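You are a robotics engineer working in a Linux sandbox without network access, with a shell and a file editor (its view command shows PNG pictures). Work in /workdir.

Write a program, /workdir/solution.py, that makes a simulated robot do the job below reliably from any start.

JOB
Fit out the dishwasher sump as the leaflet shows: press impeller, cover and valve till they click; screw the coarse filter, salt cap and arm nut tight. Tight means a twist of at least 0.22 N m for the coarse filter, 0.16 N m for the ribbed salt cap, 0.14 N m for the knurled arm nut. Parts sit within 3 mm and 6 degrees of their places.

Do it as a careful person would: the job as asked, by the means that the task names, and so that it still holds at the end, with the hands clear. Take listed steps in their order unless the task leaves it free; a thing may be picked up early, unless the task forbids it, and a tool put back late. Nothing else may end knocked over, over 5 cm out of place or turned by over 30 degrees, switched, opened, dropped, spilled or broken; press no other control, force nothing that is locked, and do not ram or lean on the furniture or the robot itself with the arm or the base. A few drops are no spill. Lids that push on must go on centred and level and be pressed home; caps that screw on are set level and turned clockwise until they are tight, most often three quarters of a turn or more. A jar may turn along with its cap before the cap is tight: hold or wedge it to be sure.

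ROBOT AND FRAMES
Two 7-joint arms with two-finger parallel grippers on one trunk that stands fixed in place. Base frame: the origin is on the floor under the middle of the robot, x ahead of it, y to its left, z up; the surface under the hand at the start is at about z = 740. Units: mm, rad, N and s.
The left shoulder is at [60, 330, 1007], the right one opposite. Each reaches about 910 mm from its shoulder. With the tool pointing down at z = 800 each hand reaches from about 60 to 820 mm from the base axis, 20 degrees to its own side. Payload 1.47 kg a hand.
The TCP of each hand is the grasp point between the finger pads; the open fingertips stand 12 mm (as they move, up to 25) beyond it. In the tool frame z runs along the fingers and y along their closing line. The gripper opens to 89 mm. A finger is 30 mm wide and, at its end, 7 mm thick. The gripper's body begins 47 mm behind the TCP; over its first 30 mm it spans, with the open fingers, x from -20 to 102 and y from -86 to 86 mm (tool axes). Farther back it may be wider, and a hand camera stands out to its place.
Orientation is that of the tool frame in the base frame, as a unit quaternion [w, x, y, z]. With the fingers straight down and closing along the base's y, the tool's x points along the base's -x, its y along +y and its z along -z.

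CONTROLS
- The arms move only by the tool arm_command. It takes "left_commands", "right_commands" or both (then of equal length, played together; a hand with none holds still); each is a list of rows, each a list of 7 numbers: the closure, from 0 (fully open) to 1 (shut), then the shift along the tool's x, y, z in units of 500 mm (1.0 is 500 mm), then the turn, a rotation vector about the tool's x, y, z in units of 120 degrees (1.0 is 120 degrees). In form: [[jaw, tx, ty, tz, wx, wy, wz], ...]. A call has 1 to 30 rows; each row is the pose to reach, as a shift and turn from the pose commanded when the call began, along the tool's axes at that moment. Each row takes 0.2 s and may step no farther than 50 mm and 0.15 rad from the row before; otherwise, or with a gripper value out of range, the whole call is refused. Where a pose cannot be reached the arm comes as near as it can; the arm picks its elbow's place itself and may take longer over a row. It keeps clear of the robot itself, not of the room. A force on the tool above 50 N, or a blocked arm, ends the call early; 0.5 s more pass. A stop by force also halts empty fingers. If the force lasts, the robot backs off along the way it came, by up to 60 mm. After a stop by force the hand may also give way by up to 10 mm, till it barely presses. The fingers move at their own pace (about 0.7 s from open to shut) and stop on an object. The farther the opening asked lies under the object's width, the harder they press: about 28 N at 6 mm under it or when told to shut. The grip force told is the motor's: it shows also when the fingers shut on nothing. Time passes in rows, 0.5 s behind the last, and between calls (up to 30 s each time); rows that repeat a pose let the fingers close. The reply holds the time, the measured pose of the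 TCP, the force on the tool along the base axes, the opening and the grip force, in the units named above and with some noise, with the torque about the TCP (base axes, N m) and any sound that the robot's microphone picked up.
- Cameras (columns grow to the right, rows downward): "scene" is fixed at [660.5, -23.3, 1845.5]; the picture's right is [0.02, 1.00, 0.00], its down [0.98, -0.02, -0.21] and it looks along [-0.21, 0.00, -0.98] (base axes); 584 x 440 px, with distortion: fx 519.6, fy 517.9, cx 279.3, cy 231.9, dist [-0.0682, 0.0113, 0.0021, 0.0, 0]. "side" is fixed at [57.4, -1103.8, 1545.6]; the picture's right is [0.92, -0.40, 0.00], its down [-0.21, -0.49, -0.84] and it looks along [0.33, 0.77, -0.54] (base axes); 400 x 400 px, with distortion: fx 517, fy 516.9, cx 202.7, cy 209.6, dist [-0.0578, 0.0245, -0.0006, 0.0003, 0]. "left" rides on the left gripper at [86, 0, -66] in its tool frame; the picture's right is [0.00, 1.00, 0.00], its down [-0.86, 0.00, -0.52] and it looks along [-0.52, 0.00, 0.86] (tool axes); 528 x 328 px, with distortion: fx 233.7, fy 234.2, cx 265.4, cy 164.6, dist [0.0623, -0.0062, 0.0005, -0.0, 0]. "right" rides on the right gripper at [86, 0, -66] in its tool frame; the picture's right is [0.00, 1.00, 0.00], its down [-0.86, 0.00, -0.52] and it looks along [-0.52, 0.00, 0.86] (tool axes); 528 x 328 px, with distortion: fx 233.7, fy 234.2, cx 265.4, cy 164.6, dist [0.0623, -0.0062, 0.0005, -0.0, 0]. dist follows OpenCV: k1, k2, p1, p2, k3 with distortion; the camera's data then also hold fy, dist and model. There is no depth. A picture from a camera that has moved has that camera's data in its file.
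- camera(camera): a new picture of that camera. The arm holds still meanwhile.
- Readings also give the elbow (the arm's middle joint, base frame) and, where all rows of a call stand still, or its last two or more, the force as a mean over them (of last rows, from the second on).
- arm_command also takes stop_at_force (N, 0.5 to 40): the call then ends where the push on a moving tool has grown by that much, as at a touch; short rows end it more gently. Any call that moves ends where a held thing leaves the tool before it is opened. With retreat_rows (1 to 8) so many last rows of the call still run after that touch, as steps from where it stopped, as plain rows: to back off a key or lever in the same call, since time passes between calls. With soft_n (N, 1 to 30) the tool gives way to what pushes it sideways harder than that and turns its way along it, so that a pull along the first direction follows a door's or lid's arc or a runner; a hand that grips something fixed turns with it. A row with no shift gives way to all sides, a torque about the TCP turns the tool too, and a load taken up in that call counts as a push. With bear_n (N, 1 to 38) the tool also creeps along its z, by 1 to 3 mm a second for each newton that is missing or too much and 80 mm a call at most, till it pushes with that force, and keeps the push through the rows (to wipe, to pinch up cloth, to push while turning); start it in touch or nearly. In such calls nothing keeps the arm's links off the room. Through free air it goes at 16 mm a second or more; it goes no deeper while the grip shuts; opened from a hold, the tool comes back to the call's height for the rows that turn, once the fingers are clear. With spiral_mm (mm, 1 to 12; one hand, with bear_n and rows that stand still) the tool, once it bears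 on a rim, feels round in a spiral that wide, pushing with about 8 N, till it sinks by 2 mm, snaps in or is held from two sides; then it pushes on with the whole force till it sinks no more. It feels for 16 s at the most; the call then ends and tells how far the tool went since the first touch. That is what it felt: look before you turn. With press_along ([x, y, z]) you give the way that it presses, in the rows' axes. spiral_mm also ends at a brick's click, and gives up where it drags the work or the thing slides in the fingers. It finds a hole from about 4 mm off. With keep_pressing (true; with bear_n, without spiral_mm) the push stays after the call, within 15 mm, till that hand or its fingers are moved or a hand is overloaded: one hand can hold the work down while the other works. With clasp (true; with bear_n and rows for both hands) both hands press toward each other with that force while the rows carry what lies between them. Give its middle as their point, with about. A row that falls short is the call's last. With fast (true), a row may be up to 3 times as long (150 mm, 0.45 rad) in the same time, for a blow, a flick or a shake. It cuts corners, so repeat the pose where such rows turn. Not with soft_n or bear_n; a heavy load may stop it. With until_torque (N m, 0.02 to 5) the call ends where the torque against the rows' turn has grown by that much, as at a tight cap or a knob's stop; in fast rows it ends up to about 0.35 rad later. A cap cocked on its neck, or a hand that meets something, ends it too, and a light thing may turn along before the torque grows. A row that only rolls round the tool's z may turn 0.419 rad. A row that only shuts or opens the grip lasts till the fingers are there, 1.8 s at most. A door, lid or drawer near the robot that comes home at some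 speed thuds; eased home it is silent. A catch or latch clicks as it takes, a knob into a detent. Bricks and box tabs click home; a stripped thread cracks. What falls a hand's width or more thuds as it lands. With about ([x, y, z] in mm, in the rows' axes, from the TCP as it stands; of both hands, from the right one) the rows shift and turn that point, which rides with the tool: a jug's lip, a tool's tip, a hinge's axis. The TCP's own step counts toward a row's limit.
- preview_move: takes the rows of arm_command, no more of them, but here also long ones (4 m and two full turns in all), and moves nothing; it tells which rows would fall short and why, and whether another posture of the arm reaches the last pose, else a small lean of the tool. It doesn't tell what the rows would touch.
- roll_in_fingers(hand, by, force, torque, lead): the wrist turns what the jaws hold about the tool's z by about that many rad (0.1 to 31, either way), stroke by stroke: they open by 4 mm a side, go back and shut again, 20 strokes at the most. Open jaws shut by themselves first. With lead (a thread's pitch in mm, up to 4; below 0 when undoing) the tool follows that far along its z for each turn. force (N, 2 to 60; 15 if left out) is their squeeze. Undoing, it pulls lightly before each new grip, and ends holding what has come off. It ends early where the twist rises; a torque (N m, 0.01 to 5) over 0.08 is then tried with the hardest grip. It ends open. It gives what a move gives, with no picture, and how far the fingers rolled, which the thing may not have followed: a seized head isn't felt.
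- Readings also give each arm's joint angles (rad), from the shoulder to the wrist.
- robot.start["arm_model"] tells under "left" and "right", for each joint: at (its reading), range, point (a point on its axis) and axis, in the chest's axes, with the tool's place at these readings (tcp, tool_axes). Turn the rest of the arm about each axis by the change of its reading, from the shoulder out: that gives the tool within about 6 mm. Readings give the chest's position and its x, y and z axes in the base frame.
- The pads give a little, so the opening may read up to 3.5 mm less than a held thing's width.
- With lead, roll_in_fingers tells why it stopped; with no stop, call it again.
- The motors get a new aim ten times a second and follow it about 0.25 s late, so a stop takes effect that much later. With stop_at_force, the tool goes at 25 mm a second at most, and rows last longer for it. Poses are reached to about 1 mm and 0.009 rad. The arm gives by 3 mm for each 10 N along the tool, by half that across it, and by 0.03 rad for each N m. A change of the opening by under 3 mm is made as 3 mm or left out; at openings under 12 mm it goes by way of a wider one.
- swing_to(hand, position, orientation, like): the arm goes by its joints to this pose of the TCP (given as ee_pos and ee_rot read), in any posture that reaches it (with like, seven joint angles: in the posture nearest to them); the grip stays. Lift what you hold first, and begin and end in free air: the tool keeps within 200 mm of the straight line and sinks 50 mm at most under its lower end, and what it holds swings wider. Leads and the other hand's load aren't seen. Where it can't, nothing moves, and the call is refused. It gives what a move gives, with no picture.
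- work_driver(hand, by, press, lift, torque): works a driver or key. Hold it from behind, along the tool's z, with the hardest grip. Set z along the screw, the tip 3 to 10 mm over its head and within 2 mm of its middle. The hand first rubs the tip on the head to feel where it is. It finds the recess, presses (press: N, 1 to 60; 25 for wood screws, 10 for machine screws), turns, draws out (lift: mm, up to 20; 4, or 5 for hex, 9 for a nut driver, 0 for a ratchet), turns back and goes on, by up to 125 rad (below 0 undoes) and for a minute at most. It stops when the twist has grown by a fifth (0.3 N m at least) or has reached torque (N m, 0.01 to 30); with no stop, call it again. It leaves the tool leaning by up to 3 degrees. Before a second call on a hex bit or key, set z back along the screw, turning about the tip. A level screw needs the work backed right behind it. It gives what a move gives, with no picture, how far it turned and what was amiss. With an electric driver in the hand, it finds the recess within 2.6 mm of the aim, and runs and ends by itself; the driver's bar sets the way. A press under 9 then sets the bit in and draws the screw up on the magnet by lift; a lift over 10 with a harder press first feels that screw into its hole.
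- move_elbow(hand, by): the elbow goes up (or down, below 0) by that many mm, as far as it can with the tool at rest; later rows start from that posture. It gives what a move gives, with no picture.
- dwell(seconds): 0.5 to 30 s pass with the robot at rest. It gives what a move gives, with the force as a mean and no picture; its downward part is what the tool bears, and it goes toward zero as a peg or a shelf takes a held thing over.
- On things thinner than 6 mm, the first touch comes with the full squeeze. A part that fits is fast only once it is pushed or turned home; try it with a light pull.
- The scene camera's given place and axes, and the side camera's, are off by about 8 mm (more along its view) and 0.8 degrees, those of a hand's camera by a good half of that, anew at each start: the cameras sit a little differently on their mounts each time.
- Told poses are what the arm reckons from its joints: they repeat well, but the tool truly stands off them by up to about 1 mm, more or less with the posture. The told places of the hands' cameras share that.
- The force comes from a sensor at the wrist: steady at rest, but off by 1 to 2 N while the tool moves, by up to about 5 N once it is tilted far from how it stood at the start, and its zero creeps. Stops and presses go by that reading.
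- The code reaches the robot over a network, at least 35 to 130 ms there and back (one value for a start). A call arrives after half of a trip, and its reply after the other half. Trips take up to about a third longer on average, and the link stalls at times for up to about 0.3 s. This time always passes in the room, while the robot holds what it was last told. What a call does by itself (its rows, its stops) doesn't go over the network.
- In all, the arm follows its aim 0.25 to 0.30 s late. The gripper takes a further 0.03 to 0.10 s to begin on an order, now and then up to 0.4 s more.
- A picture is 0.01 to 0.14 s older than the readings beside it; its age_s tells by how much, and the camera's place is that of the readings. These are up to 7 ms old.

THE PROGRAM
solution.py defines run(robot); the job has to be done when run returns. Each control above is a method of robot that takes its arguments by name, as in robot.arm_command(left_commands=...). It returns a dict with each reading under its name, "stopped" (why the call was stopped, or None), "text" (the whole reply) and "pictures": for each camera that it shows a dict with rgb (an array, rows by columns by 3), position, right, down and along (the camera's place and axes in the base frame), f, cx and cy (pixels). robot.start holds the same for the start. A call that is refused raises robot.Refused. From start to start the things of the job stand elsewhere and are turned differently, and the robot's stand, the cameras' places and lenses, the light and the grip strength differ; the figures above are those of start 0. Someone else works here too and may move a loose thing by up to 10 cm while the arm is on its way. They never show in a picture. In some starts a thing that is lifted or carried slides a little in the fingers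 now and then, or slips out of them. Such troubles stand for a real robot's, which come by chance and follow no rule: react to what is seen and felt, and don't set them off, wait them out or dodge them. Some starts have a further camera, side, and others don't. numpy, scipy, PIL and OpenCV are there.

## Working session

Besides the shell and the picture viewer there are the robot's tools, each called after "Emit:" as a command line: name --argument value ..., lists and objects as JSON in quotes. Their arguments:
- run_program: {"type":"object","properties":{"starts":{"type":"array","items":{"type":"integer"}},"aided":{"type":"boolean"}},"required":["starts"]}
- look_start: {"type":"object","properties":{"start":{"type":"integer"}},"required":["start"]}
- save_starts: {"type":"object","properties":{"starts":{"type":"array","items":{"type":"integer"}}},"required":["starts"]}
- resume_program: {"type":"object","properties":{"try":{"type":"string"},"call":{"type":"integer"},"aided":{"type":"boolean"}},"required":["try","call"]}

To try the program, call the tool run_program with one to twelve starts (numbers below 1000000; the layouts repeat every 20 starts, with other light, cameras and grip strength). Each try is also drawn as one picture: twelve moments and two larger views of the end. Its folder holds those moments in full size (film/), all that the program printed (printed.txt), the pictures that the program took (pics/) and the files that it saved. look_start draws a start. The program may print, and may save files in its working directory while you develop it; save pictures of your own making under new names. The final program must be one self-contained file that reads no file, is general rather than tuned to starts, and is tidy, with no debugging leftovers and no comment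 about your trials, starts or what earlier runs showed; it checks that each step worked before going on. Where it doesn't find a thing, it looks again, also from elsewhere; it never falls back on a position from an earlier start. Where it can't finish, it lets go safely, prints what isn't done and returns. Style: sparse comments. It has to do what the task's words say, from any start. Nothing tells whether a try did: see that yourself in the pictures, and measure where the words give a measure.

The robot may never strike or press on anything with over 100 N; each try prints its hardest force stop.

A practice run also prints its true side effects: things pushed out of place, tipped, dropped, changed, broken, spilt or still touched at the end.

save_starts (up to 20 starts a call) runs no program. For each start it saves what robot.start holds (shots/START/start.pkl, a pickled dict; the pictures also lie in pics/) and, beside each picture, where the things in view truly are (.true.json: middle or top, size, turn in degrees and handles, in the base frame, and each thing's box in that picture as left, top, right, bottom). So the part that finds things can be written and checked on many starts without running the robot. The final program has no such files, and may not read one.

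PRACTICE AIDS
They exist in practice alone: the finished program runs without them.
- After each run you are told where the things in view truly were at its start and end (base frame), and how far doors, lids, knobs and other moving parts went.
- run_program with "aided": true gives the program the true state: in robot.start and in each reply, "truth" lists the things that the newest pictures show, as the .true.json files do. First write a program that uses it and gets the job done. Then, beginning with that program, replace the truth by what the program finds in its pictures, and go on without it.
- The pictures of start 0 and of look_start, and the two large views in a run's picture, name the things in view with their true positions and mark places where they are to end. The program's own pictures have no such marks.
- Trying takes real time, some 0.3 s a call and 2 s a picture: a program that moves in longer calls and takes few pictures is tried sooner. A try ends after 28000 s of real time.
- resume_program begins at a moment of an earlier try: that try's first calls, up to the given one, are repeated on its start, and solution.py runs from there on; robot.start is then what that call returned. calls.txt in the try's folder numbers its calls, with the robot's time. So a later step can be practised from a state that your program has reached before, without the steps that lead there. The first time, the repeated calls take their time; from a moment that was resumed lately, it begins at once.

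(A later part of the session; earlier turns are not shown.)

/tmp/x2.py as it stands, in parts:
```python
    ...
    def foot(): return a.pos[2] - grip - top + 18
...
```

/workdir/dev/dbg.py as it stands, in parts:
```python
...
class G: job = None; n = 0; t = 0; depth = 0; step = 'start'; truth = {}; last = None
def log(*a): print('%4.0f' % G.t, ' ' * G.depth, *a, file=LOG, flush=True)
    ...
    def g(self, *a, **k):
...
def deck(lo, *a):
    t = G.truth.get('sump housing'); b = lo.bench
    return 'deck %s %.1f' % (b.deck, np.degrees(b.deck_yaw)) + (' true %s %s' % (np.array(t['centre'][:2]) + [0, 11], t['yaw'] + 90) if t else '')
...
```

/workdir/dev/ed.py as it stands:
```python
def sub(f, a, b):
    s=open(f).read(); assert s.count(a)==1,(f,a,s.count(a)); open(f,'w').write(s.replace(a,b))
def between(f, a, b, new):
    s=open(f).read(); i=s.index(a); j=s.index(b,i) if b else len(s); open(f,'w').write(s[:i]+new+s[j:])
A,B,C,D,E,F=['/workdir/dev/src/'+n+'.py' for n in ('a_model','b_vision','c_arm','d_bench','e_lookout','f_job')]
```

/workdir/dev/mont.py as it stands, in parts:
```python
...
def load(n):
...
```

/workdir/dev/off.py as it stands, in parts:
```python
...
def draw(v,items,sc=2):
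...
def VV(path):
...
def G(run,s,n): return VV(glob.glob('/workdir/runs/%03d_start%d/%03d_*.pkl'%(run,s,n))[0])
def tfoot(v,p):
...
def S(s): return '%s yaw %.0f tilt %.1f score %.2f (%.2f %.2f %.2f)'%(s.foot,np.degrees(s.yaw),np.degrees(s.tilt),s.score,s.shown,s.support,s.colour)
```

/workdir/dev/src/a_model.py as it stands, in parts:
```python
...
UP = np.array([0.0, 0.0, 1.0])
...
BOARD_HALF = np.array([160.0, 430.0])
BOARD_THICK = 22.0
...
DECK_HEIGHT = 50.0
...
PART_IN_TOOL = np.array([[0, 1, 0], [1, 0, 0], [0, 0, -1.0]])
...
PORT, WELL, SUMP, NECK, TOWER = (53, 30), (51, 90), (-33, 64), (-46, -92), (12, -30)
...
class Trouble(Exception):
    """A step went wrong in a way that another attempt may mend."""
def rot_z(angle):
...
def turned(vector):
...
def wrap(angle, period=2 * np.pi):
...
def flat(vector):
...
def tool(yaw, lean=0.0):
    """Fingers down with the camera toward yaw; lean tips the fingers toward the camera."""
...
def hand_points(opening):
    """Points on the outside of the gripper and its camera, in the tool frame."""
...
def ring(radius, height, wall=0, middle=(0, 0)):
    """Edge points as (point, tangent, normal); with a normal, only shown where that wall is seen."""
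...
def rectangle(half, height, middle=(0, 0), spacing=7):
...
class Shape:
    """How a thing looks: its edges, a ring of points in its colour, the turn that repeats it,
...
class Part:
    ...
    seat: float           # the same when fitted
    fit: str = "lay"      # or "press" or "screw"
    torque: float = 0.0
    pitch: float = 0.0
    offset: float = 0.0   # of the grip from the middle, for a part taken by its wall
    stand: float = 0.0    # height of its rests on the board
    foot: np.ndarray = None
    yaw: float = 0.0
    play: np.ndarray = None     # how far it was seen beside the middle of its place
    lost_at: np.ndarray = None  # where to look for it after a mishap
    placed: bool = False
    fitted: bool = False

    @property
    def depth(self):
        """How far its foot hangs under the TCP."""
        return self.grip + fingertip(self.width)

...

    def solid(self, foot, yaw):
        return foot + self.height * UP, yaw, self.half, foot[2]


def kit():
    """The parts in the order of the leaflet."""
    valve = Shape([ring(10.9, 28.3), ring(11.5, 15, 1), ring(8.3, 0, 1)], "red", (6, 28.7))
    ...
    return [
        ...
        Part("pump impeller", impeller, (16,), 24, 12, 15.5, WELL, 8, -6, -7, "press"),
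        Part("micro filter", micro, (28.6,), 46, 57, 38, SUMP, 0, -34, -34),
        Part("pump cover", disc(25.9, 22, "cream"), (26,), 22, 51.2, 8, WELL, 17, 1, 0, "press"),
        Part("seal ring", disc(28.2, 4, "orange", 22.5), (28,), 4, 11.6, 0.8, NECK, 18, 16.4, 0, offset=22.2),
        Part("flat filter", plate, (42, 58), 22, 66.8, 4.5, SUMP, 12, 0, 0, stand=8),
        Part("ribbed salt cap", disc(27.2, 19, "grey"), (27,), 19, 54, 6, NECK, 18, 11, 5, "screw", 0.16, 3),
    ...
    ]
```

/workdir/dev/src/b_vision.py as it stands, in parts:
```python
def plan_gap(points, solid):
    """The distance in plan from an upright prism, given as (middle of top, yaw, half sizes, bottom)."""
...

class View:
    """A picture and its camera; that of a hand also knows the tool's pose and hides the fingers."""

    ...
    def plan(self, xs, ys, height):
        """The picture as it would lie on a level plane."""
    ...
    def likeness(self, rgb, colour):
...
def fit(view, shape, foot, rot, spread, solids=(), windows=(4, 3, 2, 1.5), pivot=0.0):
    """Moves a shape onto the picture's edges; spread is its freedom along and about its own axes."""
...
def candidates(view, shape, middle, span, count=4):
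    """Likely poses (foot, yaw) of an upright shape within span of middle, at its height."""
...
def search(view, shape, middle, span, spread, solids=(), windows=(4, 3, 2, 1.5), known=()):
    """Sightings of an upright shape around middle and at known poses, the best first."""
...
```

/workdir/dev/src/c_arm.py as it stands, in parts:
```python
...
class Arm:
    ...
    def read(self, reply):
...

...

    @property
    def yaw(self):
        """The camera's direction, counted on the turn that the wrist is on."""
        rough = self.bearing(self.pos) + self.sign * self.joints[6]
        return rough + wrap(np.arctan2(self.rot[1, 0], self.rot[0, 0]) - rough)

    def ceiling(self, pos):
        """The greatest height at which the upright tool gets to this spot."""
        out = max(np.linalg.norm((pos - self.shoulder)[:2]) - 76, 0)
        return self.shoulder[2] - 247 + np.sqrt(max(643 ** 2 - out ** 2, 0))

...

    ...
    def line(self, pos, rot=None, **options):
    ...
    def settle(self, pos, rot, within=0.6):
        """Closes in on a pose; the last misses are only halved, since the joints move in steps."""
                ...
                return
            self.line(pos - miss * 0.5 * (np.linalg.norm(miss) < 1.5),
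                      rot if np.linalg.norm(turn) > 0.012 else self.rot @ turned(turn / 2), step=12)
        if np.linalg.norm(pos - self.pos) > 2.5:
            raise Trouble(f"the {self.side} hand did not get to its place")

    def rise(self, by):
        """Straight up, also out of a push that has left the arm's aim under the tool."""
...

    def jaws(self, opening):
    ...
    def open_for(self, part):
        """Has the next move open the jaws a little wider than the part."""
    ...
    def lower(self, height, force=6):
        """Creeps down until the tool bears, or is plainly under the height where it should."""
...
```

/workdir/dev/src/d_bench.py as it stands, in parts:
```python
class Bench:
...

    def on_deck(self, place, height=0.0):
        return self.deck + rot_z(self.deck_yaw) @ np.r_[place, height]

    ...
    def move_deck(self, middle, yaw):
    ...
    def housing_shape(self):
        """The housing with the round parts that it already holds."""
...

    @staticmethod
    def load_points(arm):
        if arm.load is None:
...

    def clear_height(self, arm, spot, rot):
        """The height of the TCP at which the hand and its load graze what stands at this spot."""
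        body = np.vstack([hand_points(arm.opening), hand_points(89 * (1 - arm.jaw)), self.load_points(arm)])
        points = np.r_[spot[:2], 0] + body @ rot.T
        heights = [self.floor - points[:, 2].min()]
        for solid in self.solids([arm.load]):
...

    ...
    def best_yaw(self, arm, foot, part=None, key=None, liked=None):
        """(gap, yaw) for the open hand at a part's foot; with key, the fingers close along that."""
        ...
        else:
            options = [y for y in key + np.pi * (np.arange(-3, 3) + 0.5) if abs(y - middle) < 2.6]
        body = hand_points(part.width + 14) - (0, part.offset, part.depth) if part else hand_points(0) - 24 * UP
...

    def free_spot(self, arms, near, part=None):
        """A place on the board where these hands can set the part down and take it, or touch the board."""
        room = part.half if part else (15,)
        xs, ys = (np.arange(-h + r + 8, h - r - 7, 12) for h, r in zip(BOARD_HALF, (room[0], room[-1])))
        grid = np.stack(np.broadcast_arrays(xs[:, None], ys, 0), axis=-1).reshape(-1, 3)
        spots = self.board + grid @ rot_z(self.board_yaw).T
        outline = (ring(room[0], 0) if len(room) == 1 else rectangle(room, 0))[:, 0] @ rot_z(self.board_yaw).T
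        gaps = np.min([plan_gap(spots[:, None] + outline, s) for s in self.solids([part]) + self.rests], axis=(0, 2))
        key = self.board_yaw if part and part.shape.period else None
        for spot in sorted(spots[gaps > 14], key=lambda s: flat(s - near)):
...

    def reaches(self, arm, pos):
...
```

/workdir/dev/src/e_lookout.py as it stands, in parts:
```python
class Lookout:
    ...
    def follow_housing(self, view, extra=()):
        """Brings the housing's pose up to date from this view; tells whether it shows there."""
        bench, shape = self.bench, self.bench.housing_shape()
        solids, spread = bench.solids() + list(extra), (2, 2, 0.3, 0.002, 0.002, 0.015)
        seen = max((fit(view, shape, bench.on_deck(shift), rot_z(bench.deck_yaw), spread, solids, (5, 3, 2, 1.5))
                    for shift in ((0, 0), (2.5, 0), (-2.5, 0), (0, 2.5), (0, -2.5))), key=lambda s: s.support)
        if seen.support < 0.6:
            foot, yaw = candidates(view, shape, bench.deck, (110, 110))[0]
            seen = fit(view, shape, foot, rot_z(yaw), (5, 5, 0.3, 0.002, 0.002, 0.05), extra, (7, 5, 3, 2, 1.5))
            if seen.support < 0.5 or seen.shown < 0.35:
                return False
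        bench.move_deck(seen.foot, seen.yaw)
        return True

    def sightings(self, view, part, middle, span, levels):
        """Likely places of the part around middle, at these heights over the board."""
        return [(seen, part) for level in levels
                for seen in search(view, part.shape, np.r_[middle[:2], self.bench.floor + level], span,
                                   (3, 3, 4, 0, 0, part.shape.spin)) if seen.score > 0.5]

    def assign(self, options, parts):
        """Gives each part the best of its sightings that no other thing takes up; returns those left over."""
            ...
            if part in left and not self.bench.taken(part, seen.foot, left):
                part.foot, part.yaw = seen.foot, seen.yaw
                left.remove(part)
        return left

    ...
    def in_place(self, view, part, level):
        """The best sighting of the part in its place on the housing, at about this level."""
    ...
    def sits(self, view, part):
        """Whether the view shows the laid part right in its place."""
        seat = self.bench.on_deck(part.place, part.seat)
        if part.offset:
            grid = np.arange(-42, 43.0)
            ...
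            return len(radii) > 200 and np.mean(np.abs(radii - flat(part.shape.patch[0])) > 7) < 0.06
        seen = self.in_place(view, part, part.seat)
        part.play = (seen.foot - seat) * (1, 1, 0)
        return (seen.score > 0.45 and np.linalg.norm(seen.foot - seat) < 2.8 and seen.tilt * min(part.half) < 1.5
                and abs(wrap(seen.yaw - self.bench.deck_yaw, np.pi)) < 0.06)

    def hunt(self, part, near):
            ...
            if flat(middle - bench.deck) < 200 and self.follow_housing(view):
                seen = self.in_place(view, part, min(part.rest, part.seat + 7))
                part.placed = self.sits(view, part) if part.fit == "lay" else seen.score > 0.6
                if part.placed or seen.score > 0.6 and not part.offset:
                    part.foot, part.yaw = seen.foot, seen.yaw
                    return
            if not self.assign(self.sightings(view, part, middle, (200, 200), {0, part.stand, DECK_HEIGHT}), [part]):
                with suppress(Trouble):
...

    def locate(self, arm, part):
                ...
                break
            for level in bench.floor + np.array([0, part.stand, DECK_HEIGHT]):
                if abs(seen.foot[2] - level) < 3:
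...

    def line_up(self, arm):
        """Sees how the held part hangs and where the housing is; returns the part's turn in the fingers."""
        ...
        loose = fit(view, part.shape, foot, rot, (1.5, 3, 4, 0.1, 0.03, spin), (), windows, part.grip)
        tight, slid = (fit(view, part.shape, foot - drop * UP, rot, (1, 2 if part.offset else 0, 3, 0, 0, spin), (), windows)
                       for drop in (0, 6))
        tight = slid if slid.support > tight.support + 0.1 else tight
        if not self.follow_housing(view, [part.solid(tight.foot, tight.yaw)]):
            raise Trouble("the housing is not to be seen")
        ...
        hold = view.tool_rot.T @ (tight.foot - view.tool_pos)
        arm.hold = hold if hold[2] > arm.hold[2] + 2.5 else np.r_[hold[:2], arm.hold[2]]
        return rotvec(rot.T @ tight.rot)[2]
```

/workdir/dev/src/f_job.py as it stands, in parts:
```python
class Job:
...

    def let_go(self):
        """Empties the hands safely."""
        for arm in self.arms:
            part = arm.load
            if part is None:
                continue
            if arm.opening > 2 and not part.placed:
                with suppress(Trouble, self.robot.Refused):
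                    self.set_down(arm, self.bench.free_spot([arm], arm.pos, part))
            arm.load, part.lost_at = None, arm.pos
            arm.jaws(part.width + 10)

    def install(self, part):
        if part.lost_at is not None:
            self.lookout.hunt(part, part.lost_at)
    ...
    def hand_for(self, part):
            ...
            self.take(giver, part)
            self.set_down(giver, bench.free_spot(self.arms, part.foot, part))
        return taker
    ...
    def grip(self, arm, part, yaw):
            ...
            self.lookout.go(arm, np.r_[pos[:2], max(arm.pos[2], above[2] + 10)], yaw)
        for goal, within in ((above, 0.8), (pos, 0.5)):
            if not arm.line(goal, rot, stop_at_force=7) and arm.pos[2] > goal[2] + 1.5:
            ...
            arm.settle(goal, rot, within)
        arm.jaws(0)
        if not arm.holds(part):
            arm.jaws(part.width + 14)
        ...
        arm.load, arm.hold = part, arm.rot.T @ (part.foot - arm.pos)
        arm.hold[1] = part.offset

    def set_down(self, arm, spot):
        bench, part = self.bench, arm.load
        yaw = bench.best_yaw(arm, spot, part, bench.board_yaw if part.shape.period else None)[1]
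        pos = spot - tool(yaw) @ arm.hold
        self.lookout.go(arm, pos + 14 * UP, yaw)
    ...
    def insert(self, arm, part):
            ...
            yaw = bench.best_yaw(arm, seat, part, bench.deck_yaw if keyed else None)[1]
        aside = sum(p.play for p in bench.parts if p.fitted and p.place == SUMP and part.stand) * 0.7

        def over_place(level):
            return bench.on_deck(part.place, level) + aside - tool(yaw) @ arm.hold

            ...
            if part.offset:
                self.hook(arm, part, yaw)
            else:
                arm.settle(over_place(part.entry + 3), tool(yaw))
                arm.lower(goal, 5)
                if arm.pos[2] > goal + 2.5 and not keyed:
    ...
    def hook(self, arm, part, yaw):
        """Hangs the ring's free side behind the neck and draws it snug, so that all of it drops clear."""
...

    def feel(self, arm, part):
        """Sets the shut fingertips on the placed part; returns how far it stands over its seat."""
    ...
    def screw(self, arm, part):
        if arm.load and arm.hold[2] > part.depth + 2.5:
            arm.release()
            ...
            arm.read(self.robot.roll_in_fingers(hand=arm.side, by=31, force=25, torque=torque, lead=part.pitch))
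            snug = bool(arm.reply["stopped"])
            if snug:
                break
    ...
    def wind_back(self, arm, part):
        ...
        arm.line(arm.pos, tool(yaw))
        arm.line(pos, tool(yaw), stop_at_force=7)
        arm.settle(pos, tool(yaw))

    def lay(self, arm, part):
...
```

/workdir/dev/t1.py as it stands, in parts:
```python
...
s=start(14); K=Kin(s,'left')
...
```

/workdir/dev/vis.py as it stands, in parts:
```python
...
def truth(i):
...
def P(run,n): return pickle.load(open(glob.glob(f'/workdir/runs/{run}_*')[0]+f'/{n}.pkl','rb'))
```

View /tmp/d01.png

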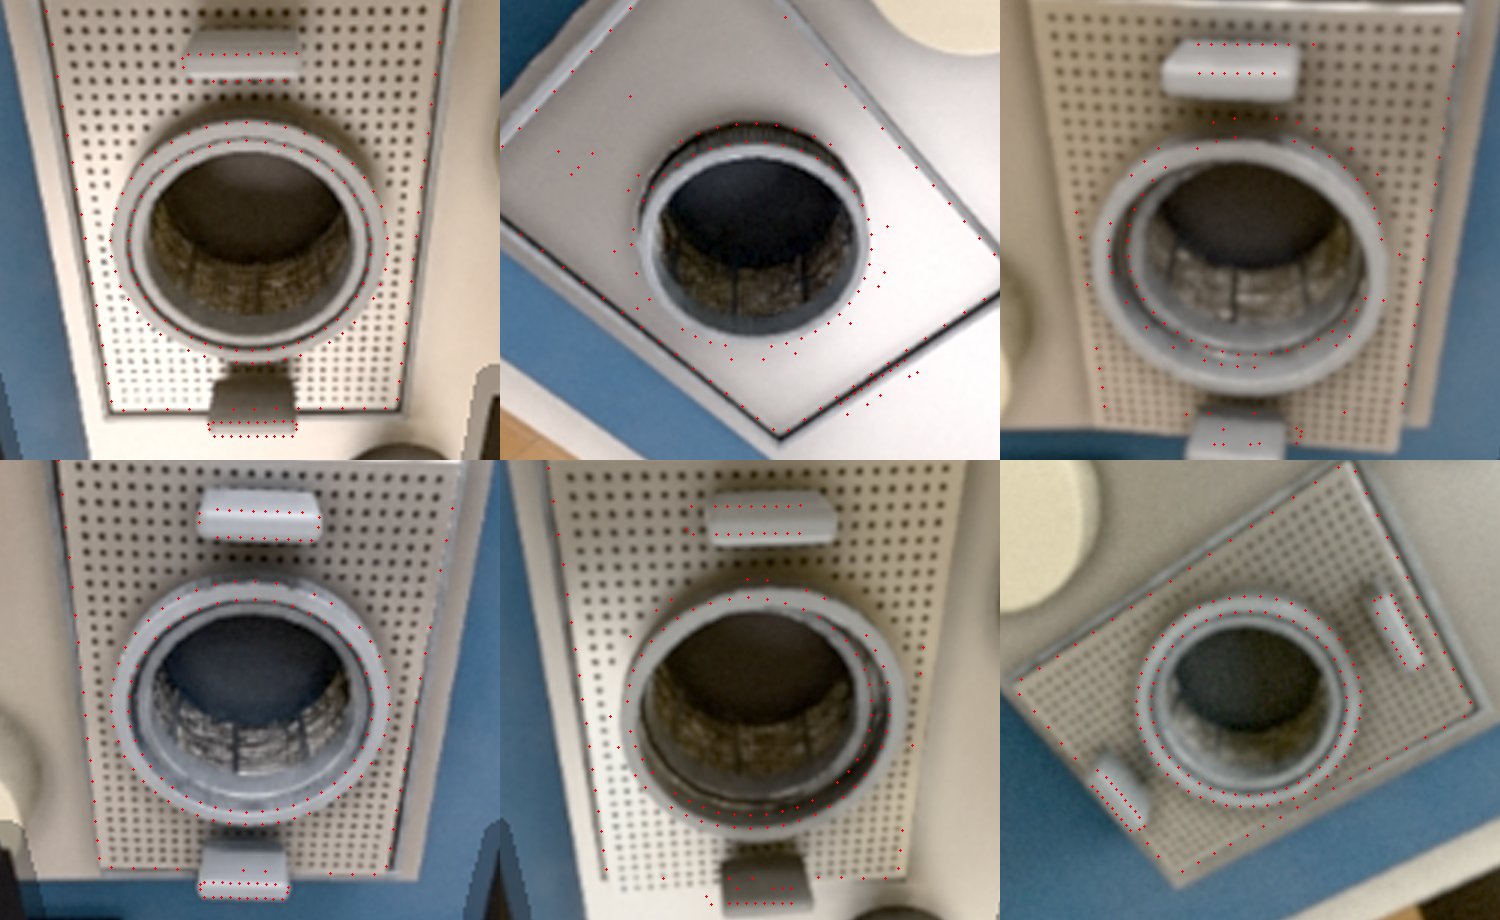

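```bash
cd /workdir/dev; cat > /tmp/t3.py <<'E'
exec(open('/workdir/dev/off.py').read())
import collections
marks=Shape([ring(33.5,12),ring(33.5,11.9)]+[rectangle((11.6, 2.6), 21.6, (0, y), 2.5) for y in (-48, 48)], "steel", (31.4, 12), np.pi)
marks2=Shape([ring(33.5,12)]+[rectangle((11.6, 2.6), 21.6, (0, y), 2.5) for y in (-48, 48)], "steel", (31.4, 12), np.pi)
res=collections.defaultdict(list)
for d in sorted(glob.glob('/workdir/runs/01[45]_start*')):
    for f in sorted(glob.glob(d+'/*.pkl')):
        name=os.path.basename(f)[4:-4].replace('_',' ')
        if name not in('flat filter','seal ring','micro filter'): continue
        v=VV(f); b=v.bench; p=v.P['flat']
        if v.p['load'] or flat(v.tool_pos-b.deck)>160 or 'sump housing' not in v.truth: continue
        t=tfoot(v,p)
        there=t is not None and flat(t-b.on_deck(p.place))<6
        if not v.lo.follow_housing(v): continue
        ok=there and abs(t[2]-812-p.seat)<1.5 and v.truth[p.name]['tilt']<3
        solids=b.solids(b.parts[:6]); out=[]
        for sh in (marks2,):
            seen=max((fit(v,sh,b.on_deck(p.place,l),rot_z(b.deck_yaw),(2,2,3,.05,.05,.03),solids) for l in (0,4,8)),key=lambda s:s.score)
            out.append('%.2f z%.1f t%.1f'%(seen.score,seen.foot[2]-812,np.degrees(seen.tilt)))
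        res['ok' if ok else 'bad' if there else 'absent'].append(out[0])
for k in res: print(k,' | '.join(sorted(res[k])))
E
python3 /tmp/t3.py
```

```text
absent 0.22 z3.5 t1.7 | 0.22 z4.5 t1.8 | 0.23 z6.3 t0.5 | 0.24 z-1.4 t1.1 | 0.24 z5.1 t2.2 | 0.24 z6.8 t2.4 | 0.26 z-0.5 t2.0 | 0.26 z-1.2 t4.0 | 0.26 z2.7 t2.1 | 0.28 z-1.0 t2.2 | 0.28 z-2.6 t2.7 | 0.28 z5.1 t2.5 | 0.28 z8.4 t2.2 | 0.29 z-2.5 t2.6 | 0.29 z-2.8 t2.2 | 0.31 z-0.6 t1.5 | 0.31 z-2.7 t1.8 | 0.32 z0.5 t0.4 | 0.32 z2.6 t2.5 | 0.32 z2.9 t3.6 | 0.33 z-3.2 t2.4 | 0.34 z-2.9 t1.1 | 0.34 z0.7 t0.8 | 0.35 z-2.8 t2.1 | 0.36 z10.2 t0.9 | 0.37 z2.4 t4.3 | 0.38 z-0.8 t2.2 | 0.38 z6.3 t3.1 | 0.40 z1.0 t1.5 | 0.42 z0.4 t1.9 | 0.42 z2.9 t1.5 | 0.52 z-0.8 t2.4 | 0.52 z2.5 t2.0 | 0.52 z7.3 t1.0 | 0.54 z2.6 t0.4 | 0.55 z8.1 t0.9 | 0.60 z1.3 t2.1
ok 0.57 z-1.4 t0.7 | 0.60 z-1.2 t1.3 | 0.60 z-1.3 t0.9 | 0.61 z-1.4 t0.8 | 0.62 z-0.1 t1.9 | 0.62 z-1.1 t0.5 | 0.62 z0.2 t0.7 | 0.66 z-1.6 t0.2 | 0.68 z-1.2 t0.2 | 0.69 z-0.9 t0.3 | 0.71 z-1.3 t0.2 | 0.71 z4.5 t3.3 | 0.72 z-1.3 t0.5
bad 0.40 z-1.1 t2.6 | 0.44 z8.9 t0.9 | 0.45 z-2.0 t1.3 | 0.46 z-1.8 t0.8 | 0.46 z8.0 t3.3 | 0.48 z0.8 t2.2 | 0.49 z-2.0 t0.8 | 0.52 z7.6 t3.2 | 0.53 z4.1 t2.9 | 0.54 z-2.2 t0.9 | 0.55 z-2.2 t0.3 | 0.55 z1.9 t1.2 | 0.57 z0.2 t3.3 | 0.58 z-3.7 t1.1 | 0.65 z5.3 t2.4 | 0.70 z4.3 t1.9 | 0.73 z3.9 t0.2 | 0.73 z4.2 t1.4 | 0.74 z3.0 t0.5 | 0.79 z1.0 t2.4 | 0.79 z2.2 t0.7 | 0.80 z3.9 t0.6 | 0.88 z3.0 t1.3
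```

```bash
cd /workdir/dev; cat > /tmp/t4.py <<'E'
exec(open('/workdir/dev/off.py').read())
import collections
res=collections.defaultdict(list)
for d in sorted(glob.glob('/workdir/runs/01[45]_start*')):
    for f in sorted(glob.glob(d+'/*.pkl')):
        name=os.path.basename(f)[4:-4].replace('_',' ')
        if name not in('flat filter','seal ring','micro filter'): continue
        v=VV(f); b=v.bench; p=v.P['flat']
        if v.p['load'] or flat(v.tool_pos-b.deck)>160 or 'sump housing' not in v.truth: continue
        t=tfoot(v,p)
        there=t is not None and flat(t-b.on_deck(p.place))<6
        if not v.lo.follow_housing(v): continue
        seat=b.on_deck(p.place)
        grid = np.arange(-50, 51.0)
        rgb, usable = v.plan(seat[0] + grid, seat[1] + grid, seat[2] + 3)
        L=np.log(rgb.mean(axis=2).clip(5)); g=np.abs(cv2.GaussianBlur(L,(0,0),0.7)-cv2.GaussianBlur(L,(0,0),1.5))
        r=np.hypot(grid,grid[:,None]); m=usable&(r>40)&(np.abs(grid[:,None])<37)
        res[there].append((round(float(np.median(g[m]))*1000), round(v.tool_pos[2]-812)))
for k in res: print(k,sorted(res[k]))
E
python3 /tmp/t4.py
cat > /tmp/t5.py <<'E'
exec(open('/workdir/dev/off.py').read())
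import collections,re
res=collections.defaultdict(list)
for d in sorted(glob.glob('/workdir/runs/01[45]_start*')):
    L=open(d+'/log.txt').read().split('\n')
    for k,l in enumerate(L):
        if '< locate' in l:
            lk=[x for x in L[:k] if ' look ' in x][-1]
            if 'TRUE' not in lk: continue
            nums=lambda s:[float(x) for x in re.findall(r'-?\d+\.?\d*',s)]
            t=np.array(nums(lk.split('TRUE')[1])[:3]); e=np.array(nums(l.split('@')[1])[:3])
            if np.abs(e-t).max()>1.6: print(d[-2:],lk.split()[2],e-t,e[2])
E
python3 /tmp/t5.py
```

```text
False [(1, 82), (2, 81), (2, 82), (2, 82), (2, 82), (2, 82), (2, 83), (2, 83), (2, 92), (2, 92), (2, 92), (2, 140), (2, 140), (3, 74), (3, 75), (3, 82), (3, 82), (3, 83), (3, 83), (3, 94), (3, 141), (3, 141), (4, 74), (4, 82), (4, 83), (5, 74), (5, 74), (5, 74), (5, 75), (5, 140), (6, 74), (6, 75), (7, 74), (7, 74), (7, 74), (10, 74), (11, 74)]
True [(28, 140), (28, 141), (29, 92), (33, 141), (34, 92), (37, 92), (38, 91), (39, 92), (39, 92), (39, 139), (40, 93), (46, 139), (47, 94), (47, 139), (47, 140), (47, 140), (50, 93), (55, 92), (56, 91), (56, 91), (56, 93), (57, 91), (57, 93), (58, 92), (61, 140), (61, 140), (63, 92), (65, 92), (65, 92), (65, 94), (67, 96), (70, 92), (70, 92), (100, 140), (107, 91), (117, 94)]
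44 013_pump_impeller [-0.6 -1.7  0. ] -50.0
44 029_coarse_filter [-1.6 -0.1  0. ] -50.0
49 051_knurled_arm_nut [ 1.8 -0.4  0. ] -50.0
60 026_flat_filter [ 0.9  3.  -4. ] 0.0
61 034_thrust_washer [ 0.  -1.7  0. ] -50.0
63 032_short_spray_arm [-3.  -0.9  4.8] -45.2
65 009_check_valve [-0.3 -1.7  0. ] -50.0
65 011_pump_impeller [ 0.2 -2.1  0. ] -50.0
65 013_micro_filter [ 0.4 -1.7  0. ] -50.0
65 016_pump_cover [ 0.2 -1.6  0. ] -50.0
65 021_flat_filter [ 0.3 -1.7  0. ] -42.0
65 048_coarse_filter [ 0.4 -1.9  0. ] -50.0
66 009_check_valve [ 0.  -1.8  0. ] -50.0
66 018_seal_ring [0.5 2.2 0. ] -50.0
66 026_flat_filter [0.3 3.2 0. ] 0.0
66 041_bearing_ring [0.6 2.5 0. ] -50.0
66 044_short_spray_arm [0.8 1.9 0. ] -50.0
66 052_knurled_arm_nut [0.6 2.3 0. ] -50.0
66 053_knurled_arm_nut [0.6 2.5 0. ] -50.0
66 055_knurled_arm_nut [0.5 2.3 0. ] -50.0
66 056_knurled_arm_nut [0.5 2.3 0. ] -50.0
66 058_knurled_arm_nut [0.7 2.1 0. ] -50.0
66 059_knurled_arm_nut [0.3 2.2 0. ] -50.0
66 061_knurled_arm_nut [0.4 2.3 0. ] -50.0
66 062_knurled_arm_nut [0.4 2.4 0. ] -50.0
66 064_knurled_arm_nut [0.4 2.3 0. ] -50.0
66 065_knurled_arm_nut [0.6 2.4 0. ] -50.0
67 043_knurled_arm_nut [ 1.4 -1.8  0.9] 65.9
68 018_seal_ring [0.  1.7 0. ] -50.0
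70 026_flat_filter [ 0.6 -2.  -4. ] 0.0
70 029_flat_filter [ 1.2  3.3 -4. ] 0.0
```

```bash
cd /workdir/dev; cp -r src src_015; cat > /tmp/e1.py <<'E'
exec(open('/workdir/dev/ed.py').read())
sub(A,"    play: np.ndarray = None     # how far it was seen beside the middle of its place\n","")
sub(A,'''    def solid(self, foot, yaw):''','''    @property
    def footprint(self):
        """Points that cover it in plan."""
        hx, hy = self.half[0], self.half[-1]
        points = np.array([(x, y, 0) for x in np.linspace(-hx, hx, 2 * int(hx / 12) + 3)
                           for y in np.linspace(-hy, hy, 2 * int(hy / 12) + 3)])
        return points if len(self.half) == 2 else points / np.maximum(flat(points) / hx, 1)[:, None]

    def solid(self, foot, yaw):''')
between(D,"    @staticmethod\n    def load_points","    def clear_height","")
sub(D,'''        body = np.vstack([hand_points(arm.opening), hand_points(89 * (1 - arm.jaw)), self.load_points(arm)])
        points = np.r_[spot[:2], 0] + body @ rot.T
''','''        body = [hand_points(arm.opening), hand_points(89 * (1 - arm.jaw))]
        if arm.load:
            body.append(arm.hold + arm.load.footprint @ PART_IN_TOOL)
        points = np.r_[spot[:2], 0] + np.vstack(body) @ rot.T
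''')
sub(D,'''        room = part.half if part else (15,)
        xs, ys = (np.arange(-h + r + 8, h - r - 7, 12) for h, r in zip(BOARD_HALF, (room[0], room[-1])))
''','''        room = part.footprint if part else ring(15, 0)[:, 0]
        xs, ys = (np.arange(-h + r + 8, h - r - 7, 12) for h, r in zip(BOARD_HALF, room.max(axis=0)))
''')
sub(D,'''        outline = (ring(room[0], 0) if len(room) == 1 else rectangle(room, 0))[:, 0] @ rot_z(self.board_yaw).T
        gaps = np.min([plan_gap(spots[:, None] + outline, s) for s in self.solids([part]) + self.rests], axis=(0, 2))
''','''        covered = spots[:, None] + room @ rot_z(self.board_yaw).T
        gaps = np.min([plan_gap(covered, s).min(axis=1) for s in self.solids([part]) + self.rests], axis=0)
''')
# arm
sub(C,'''    def rise(self, by):''','''    def reach_down(self, pos, rot, within=0.6):
        """Comes down gently where nothing should be in the way."""
        if not self.line(pos, rot, stop_at_force=7) and self.pos[2] > pos[2] + 1.5:
            self.rise(20)
            raise Trouble(f"the {self.side} hand met something")
        self.settle(pos, rot, within)

    def rise(self, by):''')
sub(C,'''            self.line(pos - miss * 0.5 * (np.linalg.norm(miss) < 1.5),
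                      rot if np.linalg.norm(turn) > 0.012 else self.rot @ turned(turn / 2), step=12)
''','''            if not self.line(pos - miss * 0.5 * (np.linalg.norm(miss) < 1.5),
                             rot if np.linalg.norm(turn) > 0.012 else self.rot @ turned(turn / 2), step=12):
                break
''')
between(F,"        for goal, within in ((above, 0.8)","        arm.jaws(0)\n        if not arm.holds","""        arm.reach_down(above, rot, 0.8)
        arm.reach_down(pos, rot, 0.5)
""")
sub(F,'''        arm.line(pos, tool(yaw), stop_at_force=7)
        arm.settle(pos, tool(yaw))
''','''        arm.reach_down(pos, tool(yaw))
''')
sub(F,'''            snug = bool(arm.reply["stopped"])
''','''            arm.load, snug = None, bool(arm.reply["stopped"])
            arm.open_for(part)
''')
sub(F,"        aside = sum(p.play for p in bench.parts if p.fitted and p.place == SUMP and part.stand) * 0.7\n","")
sub(F,"level) + aside - tool","level) - tool")
sub(E,"        part.play = (seen.foot - seat) * (1, 1, 0)\n","")
sub(F,'''                self.hook(arm, part, yaw)
            else:''','''                self.hook(arm, part, yaw)
            elif part.stand:
                self.ease_in(arm, part, over_place(part.entry + 3), tool(yaw), goal)
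            else:''')
sub(F,'''    def feel(self, arm, part):''','''    def ease_in(self, arm, part, pos, rot, goal):
        """Feels the flat filter over the micro filter and into the rim; the torque tells where it catches."""
        for _ in range(6):
            arm.settle(pos, rot)
            pos, force, torque = arm.pos, arm.force, arm.torque
            arm.lower(goal, 4)
            proud, force, torque = arm.pos[2] - goal, arm.force - force, arm.torque - torque
            if proud < 1.5:
                return
            lever = np.cross(UP, 1000 * torque - np.cross(rot @ arm.hold, force)) / max(force[2], 2)
            way = lever if proud > 6 else -lever
            pos = np.r_[pos[:2] + way[:2] / max(flat(way), 10), arm.pos[2] + 2.5]
            arm.line(pos + 2 * UP, rot)

    def feel(self, arm, part):''')
E
python3 /tmp/e1.py; grep -n "drop\|def " dbg.py | head -0; cat /tmp/x3.py | head -60
```

```text
import os
def run(robot):
    np.set_printoptions(precision=2)
    rng = np.random.default_rng(int.from_bytes(os.urandom(4), 'little'))
    job, b, P = quick(robot); L, R = job.arms; a = R; p = P['seal']; lo = job.lookout; G.step = p.name
    lo.calibrate(R)
    spot = b.free_spot([a], b.board + [-30, -170, 0]); a.jaw = 1.0
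    lo.go(a, spot + (fingertip(0) + 14) * UP, b.best_yaw(a, spot)[1]); a.lower(spot[2] + fingertip(0))
    bias = a.pos[2] - fingertip(0) - b.floor; a.rise(25); a.bias += bias; a.pos = a.pos - bias * UP; log('bias', bias)
    p.grip = rng.choice([0.3, 0.9]); tilt = rng.choice([0.1, 0.16]); ex = rng.choice([0, 0, -.8, .8])
    for k in range(3):
        try: job.take(a, p); break
        except Trouble: lo.hunt(p, p.foot)
    log('GRIP', p.grip, 'tilt', tilt, 'ex', ex, a.hold)
    yaw = b.best_yaw(a, b.on_deck(NECK, 16), p)[1]
    b.travel(a, b.on_deck(NECK, 40) - tool(yaw) @ a.hold, yaw); lo.line_up(a)
    rot = tool(yaw) @ turned([tilt, 0, 0]); T = tool(yaw); far = T[:, 1]
    def pose(out, level): return b.on_deck(NECK, 18 + level) + out * far + ex * T[:, 0] - rot @ a.hold
    def st(): return '%s F%s' % (np.round(T.T @ (a.pos - pose(0, 0)), 1), np.round(T.T @ (a.force - rest), 1))
    a.line(pose(2.5, 8), rot); a.settle(pose(2.5, 7), rot, 1); rest = a.force.copy()
    a.settle(pose(2.5, 0), rot); log('down', st())
    for k in range(9):
        a.line(a.pos - 0.8 * far); log('pull', st())
        if (a.force - rest) @ far > 1.5 or a.reply['stopped']: break
    for k in range(6):
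        a.line(a.pos - 0.8 * UP); log('sink', st())
        if (a.force - rest)[2] > 1.5 or a.reply['stopped']: break
    true(a, p); a.load = None; a.jaws(20); a.line(a.pos + 30 * UP); t = true(a, p)
    print('END', p.grip, tilt, ex, t['foot_top_z'], t['tilt'])
```

```bash
cd /workdir/dev; cat > /tmp/e2.py <<'E'
exec(open('/workdir/dev/ed.py').read())
between(E,"        bench, shape = self.bench, self.bench.housing_shape()","    def sightings(self",'''        bench, shape = self.bench, self.bench.housing_shape()
        known = bench.deck.copy(), bench.deck_yaw

        def trial(foot, yaw, freedom, windows):
            bench.move_deck(foot, yaw)
            spread = (2 * freedom, 2 * freedom, 0.3, 0.002, 0.002, 0.015 * freedom)
            return fit(view, shape, foot, rot_z(yaw), spread, bench.solids() + list(extra), windows)

        seen = max((trial(known[0] + (x, y, 0), known[1], 1, (5, 3, 2, 1.5))
                    for x, y in ((0, 0), (2.5, 0), (-2.5, 0), (0, 2.5), (0, -2.5))), key=lambda s: s.support)
        if seen.support < 0.6:
            seen = max([seen] + [trial(*pose, 3, (7, 5, 3, 2, 1.5))
                                 for pose in candidates(view, shape, known[0], (110, 110))], key=lambda s: s.support)
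        found = seen.support > 0.6 or seen.support > 0.5 and seen.shown > 0.3
        bench.move_deck(*((seen.foot, seen.yaw) if found else known))
        return found

''')
between(E,"            for level in bench.floor + np.array([0, part.stand, DECK_HEIGHT]):","            part.foot, part.yaw = seen.foot, seen.yaw\n            if flat(part.foot - aim) < 10",'''            rise = min(bench.levels(part) - seen.foot[2], key=abs)
            if abs(rise) < 8:
                foot = seen.foot + (view.origin - seen.foot) * rise / (view.origin - seen.foot)[2]
                level = fit(view, part.shape, foot, seen.rot, (3, 3, 0, 0, 0, spin), solids)
                seen = level if level.support > seen.support - 0.15 else seen
''')
sub(D,'''    def on_deck(self''','''    def levels(self, part):
        """The heights at which a loose part may lie."""
        return self.floor + np.unique([-BOARD_THICK, 0, part.stand, DECK_HEIGHT])

    def on_deck(self''')
E
python3 /tmp/e2.py; cat > /tmp/t6.py <<'E'
exec(open('/workdir/dev/off.py').read())
for n in range(40,52):
    v=G(15,75,n); b=v.bench; t=time.time()
    if flat(v.tool_pos-b.deck)>200: continue
    r=v.lo.follow_housing(v); print(n,r,b.deck,np.degrees(b.deck_yaw),'%.1fs'%(time.time()-t), S(v.lo.in_place(v,v.P['knurled'],67)))
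v=G(15,63,32); p=v.P['short']; b=v.bench
seen = search(v, p.shape, p.foot, (20, 20), (3, 3, 4, 0, 0, .1), b.solids([p]), known=[(p.foot, p.yaw)])[0]; print(S(seen))
rise=min(b.levels(p)-seen.foot[2],key=abs); foot = seen.foot + (v.origin - seen.foot) * rise / (v.origin - seen.foot)[2]
l=fit(v,p.shape,foot,seen.rot,(3,3,0,0,0,.1),b.solids([p])); print(S(l),tfoot(v,p))
cv2.imwrite('/tmp/d02.png',np.vstack([draw(v,[seen],2),draw(G(15,63,33),[],2)]))
E
python3 /tmp/t6.py
```

```text
40 False [ 537.32 -113.97  812.  ] -0.6644064056797259 0.6s [ 548.73 -144.69  878.97] yaw -1 tilt 0.7 score 0.21 (1.00 0.24 0.47)
41 True [ 547.32 -121.28  812.  ] 4.924060963212408 0.7s [ 561.23 -148.73  876.53] yaw 5 tilt 1.3 score 0.55 (1.00 0.55 0.83)
42 True [ 546.97 -121.47  812.  ] -354.9885468445244 0.9s [ 562.4  -149.68  874.7 ] yaw 5 tilt 1.0 score 0.65 (1.00 0.65 0.73)
46 True [ 547.19 -121.4   812.  ] 4.9075797192825625 0.9s [ 560.99 -149.85  878.98] yaw 5 tilt 0.8 score 0.23 (1.00 0.23 0.86)
47 False [ 537.32 -113.97  812.  ] -0.6644064056797259 0.8s [ 548.43 -144.45  880.05] yaw -1 tilt 0.7 score 0.00 (1.00 0.00 0.00)
50 False [ 537.32 -113.97  812.  ] 359.3355935943203 1.1s [ 549.67 -143.91  880.62] yaw -1 tilt 1.3 score 0.18 (1.00 0.18 0.61)
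51 True [ 547.11 -121.4   812.  ] 4.92352537547142 1.2s [ 561.32 -150.05  873.55] yaw 5 tilt 2.1 score 0.79 (1.00 0.79 0.83)
[ 634.98 -440.92  766.83] yaw 91 tilt 0.0 score 0.54 (0.88 0.54 0.96)
[ 638.13 -440.07  762.  ] yaw 90 tilt 0.0 score 1.00 (0.88 1.00 0.96) [ 638. -440.  762.]
```

View /tmp/d02.png

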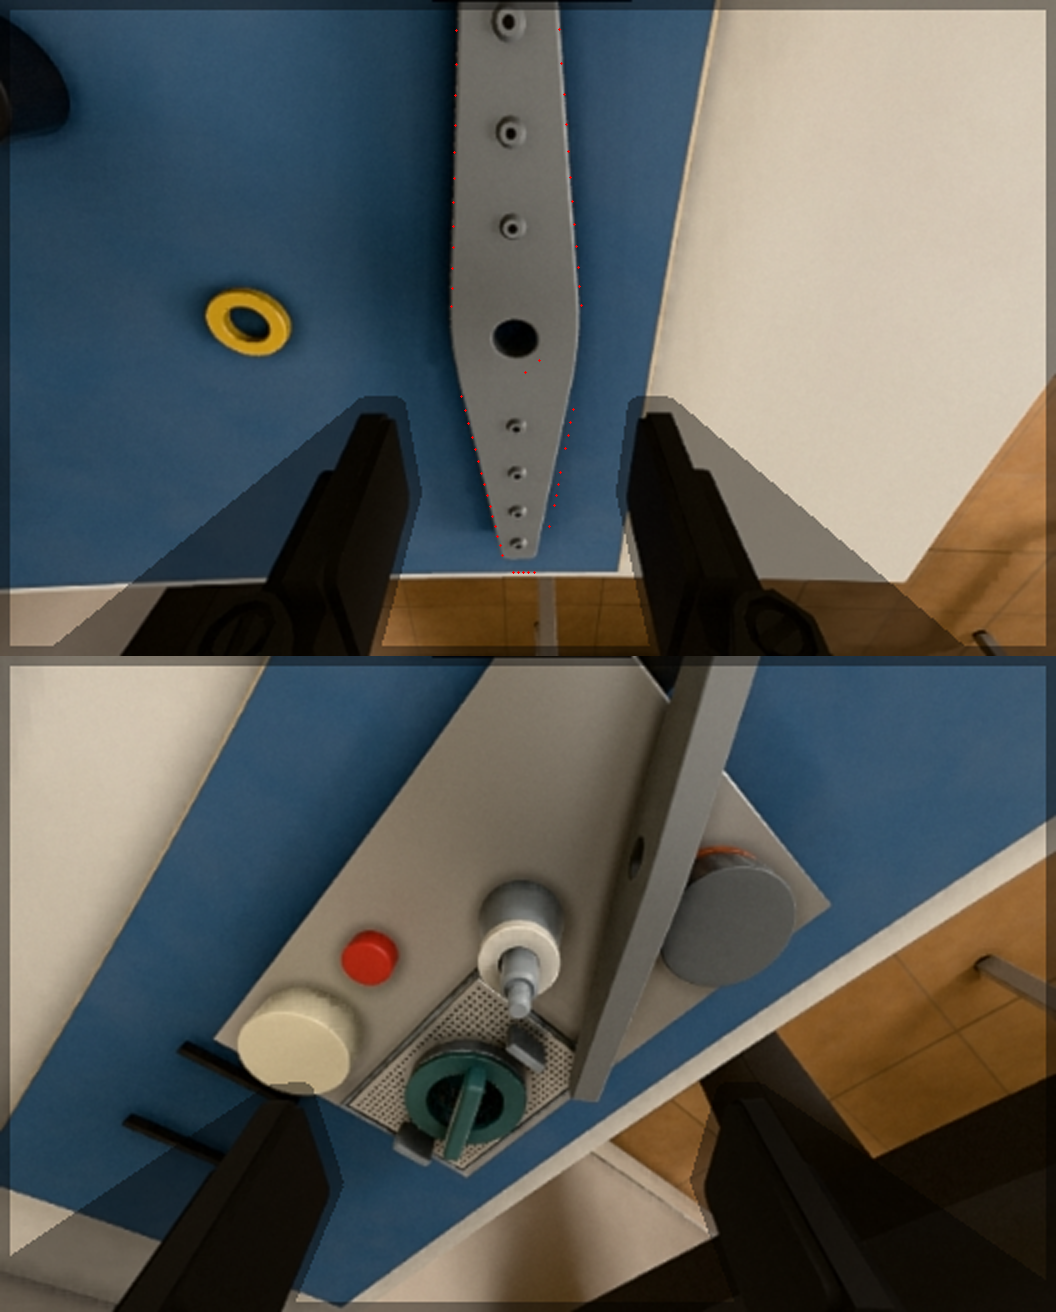

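```bash
cd /workdir/dev; cat > /tmp/e3.py <<'E'
exec(open('/workdir/dev/ed.py').read())
sub(D,"for y in key + np.pi * (np.arange(-3, 3) + 0.5)","for y in wrap(key) + np.pi * (np.arange(-3, 3) + 0.5)")
sub(A,"    lost_at: np.ndarray = None","    home: tuple = None          # foot and yaw at which it was last taken from the board\n    lost_at: np.ndarray = None")
between(F,"    def let_go(self):","    def install(self",'''    def let_go(self):
        """Empties the hands safely."""
        for arm in self.arms:
            part = arm.load
            if part is None:
                continue
            arm.read(self.robot.dwell(seconds=0.5))
            if arm.opening > 2 and not part.placed:
                with suppress(Trouble, self.robot.Refused):
                    self.put_back(arm)
            arm.load, part.lost_at = None, arm.pos
            arm.jaws(part.width + 10)

''')
between(F,"    def set_down(self, arm, spot):","        pos = spot - tool(yaw) @ arm.hold",'''    def put_back(self, arm):
        bench, part = self.bench, arm.load
        if part.home and bench.reaches(arm, part.home[0] + 130 * UP):
            self.set_down(arm, *part.home)
        else:
            self.set_down(arm, bench.free_spot([arm], arm.pos, part), bench.board_yaw)

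    def set_down(self, arm, spot, key):
        part = arm.load
        yaw = self.bench.best_yaw(arm, spot, part, key if part.shape.period else None)[1]
''')
sub(F,"bench.free_spot(self.arms, part.foot, part))","bench.free_spot(self.arms, part.foot, part), bench.board_yaw)")
sub(F,'''        arm.hold[1] = part.offset
''','''        arm.hold[1] = part.offset
        if -3 < part.foot[2] - self.bench.floor < part.stand + 3:
            part.home = part.foot, part.yaw
''')
between(E,"        seat = self.bench.on_deck(part.place, part.seat)\n        if part.offset:","        seen = self.in_place(view, part, part.seat)",'''        seat, grid = self.bench.on_deck(part.place, part.seat), np.arange(-42, 43.0)
        rgb, usable = view.plan(seat[0] + grid, seat[1] + grid, seat[2] + 2)
        radii = np.hypot(grid, grid[:, None])
        if part.offset:
            radii = radii[usable & (view.likeness(rgb, part.shape.colour) > 0.3)]
            return len(radii) > 200 and np.mean(np.abs(radii - flat(part.shape.patch[0])) > 7) < 0.06
        if part.stand and not perforated(rgb, usable & (radii > 38)):
            return False
''')
sub(B,"class View:",'''def perforated(rgb, region):
    shade = np.log(np.maximum(rgb.mean(axis=2), 5))
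    grain = np.abs(cv2.GaussianBlur(shade, (0, 0), 0.7) - cv2.GaussianBlur(shade, (0, 0), 1.5))
    return region.any() and np.median(grain[region]) > 0.017


class View:''')
between(E,"                seen = self.in_place(view, part, min(part.rest","            if not self.assign(self.sightings(view, part, middle",'''                seen = self.in_place(view, part, min(part.rest, part.seat + 7))
                sits = self.sits(view, part) if part.fit == "lay" else seen.score > 0.6
                if sits or seen.score > 0.6 and not part.offset and not part.stand:
                    part.foot, part.yaw, part.placed = seen.foot, seen.yaw, sits and not part.stand
                    return
''')
between(E,"        tight, slid = (fit(","        if not self.follow_housing(view, [part.solid",'''        tight, *slid = (fit(view, part.shape, foot + slide * UP, rot, (1, 2 if part.offset else 0, 3, 0, 0, spin), (),
                            windows) for slide in (0, -6, 5))
        tight = max([tight] + [s for s in slid if s.support > tight.support + 0.1], key=lambda s: s.support)
''')
sub(E,"hold if hold[2] > arm.hold[2] + 2.5 else","hold if abs(hold[2] - arm.hold[2]) > 2.5 else")
sub(F,"arm.hold[2] > part.depth + 2.5","abs(arm.hold[2] - part.depth) > 2.5")
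E
python3 /tmp/e3.py; python3 /tmp/t1.py | grep flat
cat > /tmp/t7.py <<'E'
exec(open('/workdir/dev/off.py').read())
import collections
res=collections.defaultdict(list)
for d in sorted(glob.glob('/workdir/runs/01[45]_start*')):
    for f in sorted(glob.glob(d+'/*.pkl')):
        p0=pickle.load(open(f,'rb'))
        if not p0['load']: continue
        v=VV(f); p=v.P[p0['load'].split()[0]]; t=tfoot(v,p)
        if t is None: continue
        a=types.SimpleNamespace(look=lambda:v,load=p,hold=p0['hold'].copy())
        try: sk=v.lo.line_up(a)
        except Trouble as e: print(f[-40:],e); continue
        err=(v.tool_pos+v.tool_rot@a.hold)[2]-t[2]
        if abs(err)>1.6 or abs(a.hold[2]-p0['hold'][2])>0.1: print(f[-40:],p0['hold'],a.hold,'err %.1f'%err, v.truth[p.name]['tilt'])
E
python3 /tmp/t7.py
```

```text
('flat filter', 'absent') 23 accepted 0 scores 0.25..0.71 []
('flat filter', 'bad') 23 accepted 5 scores 0.41..0.89 ['70/029', '70/030', '70/034', '70/035', '70/036']
('flat filter', 'ok') 13 accepted 12 scores 0.59..0.78 ['68/025']
r/runs/014_start42/042_pump_impeller.pkl [ 0.15  0.   40.56] [ 0.15  0.   40.56] err 79.8 0
r/runs/014_start42/046_pump_impeller.pkl [ 0.    0.   40.16] [ 0.    0.   40.16] err 80.8 0
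dir/runs/014_start44/011_check_valve.pkl [-0.21  0.   44.06] [-0.18 -0.74 41.36] err 2.8 0
r/runs/014_start44/014_pump_impeller.pkl [ 0.19  0.   40.66] [ 0.19  0.   40.66] err 79.1 0
r/runs/014_start49/012_pump_impeller.pkl [ 0.5   0.   40.76] [ 0.48  0.16 47.13] err 74.6 0
runs/014_start49/035_short_spray_arm.pkl [-0.04  0.   26.26] [-0.04 -0.32 32.16] err 1.4 0
runs/014_start49/036_short_spray_arm.pkl [-0.04 -0.32 26.26] [-0.04 -0.31 32.12] err 1.2 0
runs/014_start49/037_short_spray_arm.pkl [-0.04  0.27 26.26] [-0.04 -0.34 32.19] err 1.0 1
r/runs/014_start57/015_pump_impeller.pkl [ 0.5   0.   39.66] [ 0.5   0.   39.66] err 79.8 0
r/runs/014_start57/030_coarse_filter.pkl [-0.11  0.   67.46] [-0.11  0.35 64.64] err 2.7 0
r/runs/015_start60/012_pump_impeller.pkl [-0.19  0.   40.06] [-0.19  0.   40.06] err 80.6 0
r/runs/015_start61/012_pump_impeller.pkl [ 0.18  0.   40.96] [ 0.18  0.   40.96] err 80.1 0
r/runs/015_start63/013_pump_impeller.pkl [ 0.09  0.   40.16] [ 0.09  0.   40.16] err 79.5 0
runs/015_start63/026_ribbed_salt_cap.pkl [ 0.21  0.   27.96] [ 0.19 -0.22 22.39] err 1.2 0
r/runs/015_start65/012_pump_impeller.pkl [ 0.23  0.   40.36] [ 0.23  0.   40.36] err 80.0 0
r/runs/015_start66/012_pump_impeller.pkl [-0.08  0.   39.96] [-0.08  0.   39.96] err 80.3 0
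dir/runs/015_start66/028_flat_filter.pkl [ 0.47  0.52 24.36] [ 0.47  0.58 24.36] err 4.4 5
dir/runs/015_start66/029_flat_filter.pkl [ 0.47  0.58 24.36] [ 0.47  0.79 24.36] err 3.4 4
r/runs/015_start67/012_pump_impeller.pkl [-0.08  0.   40.66] [-0.08  0.   40.66] err 81.2 0
r/runs/015_start68/012_pump_impeller.pkl [-0.15  0.   40.36] [-0.15  0.   40.36] err 80.1 0
dir/runs/015_start68/023_flat_filter.pkl [ 0.25 -0.74 23.96] [ 0.25 -0.79 23.96] err 5.5 6
r/runs/015_start70/012_pump_impeller.pkl [-0.26  0.   40.66] [-0.26  0.   40.66] err 79.5 0
r/runs/015_start72/012_pump_impeller.pkl [ 0.23  0.   40.26] [ 0.23  0.   40.26] err 80.3 0
r/runs/015_start75/012_pump_impeller.pkl [-0.09  0.   40.36] [-0.09  0.   40.36] err 79.1 0
r/runs/015_start75/027_coarse_filter.pkl [-0.18  0.   67.46] [-0.19 -0.18 74.42] err 1.3 2
runs/015_start75/033_short_spray_arm.pkl [-0.27  0.   26.66] [-0.27  0.84 26.66] err 3.4 0
r/runs/015_start75/036_thrust_washer.pkl [-0.04  0.   25.86] [-0.02  0.89 23.11] err 1.9 0
```

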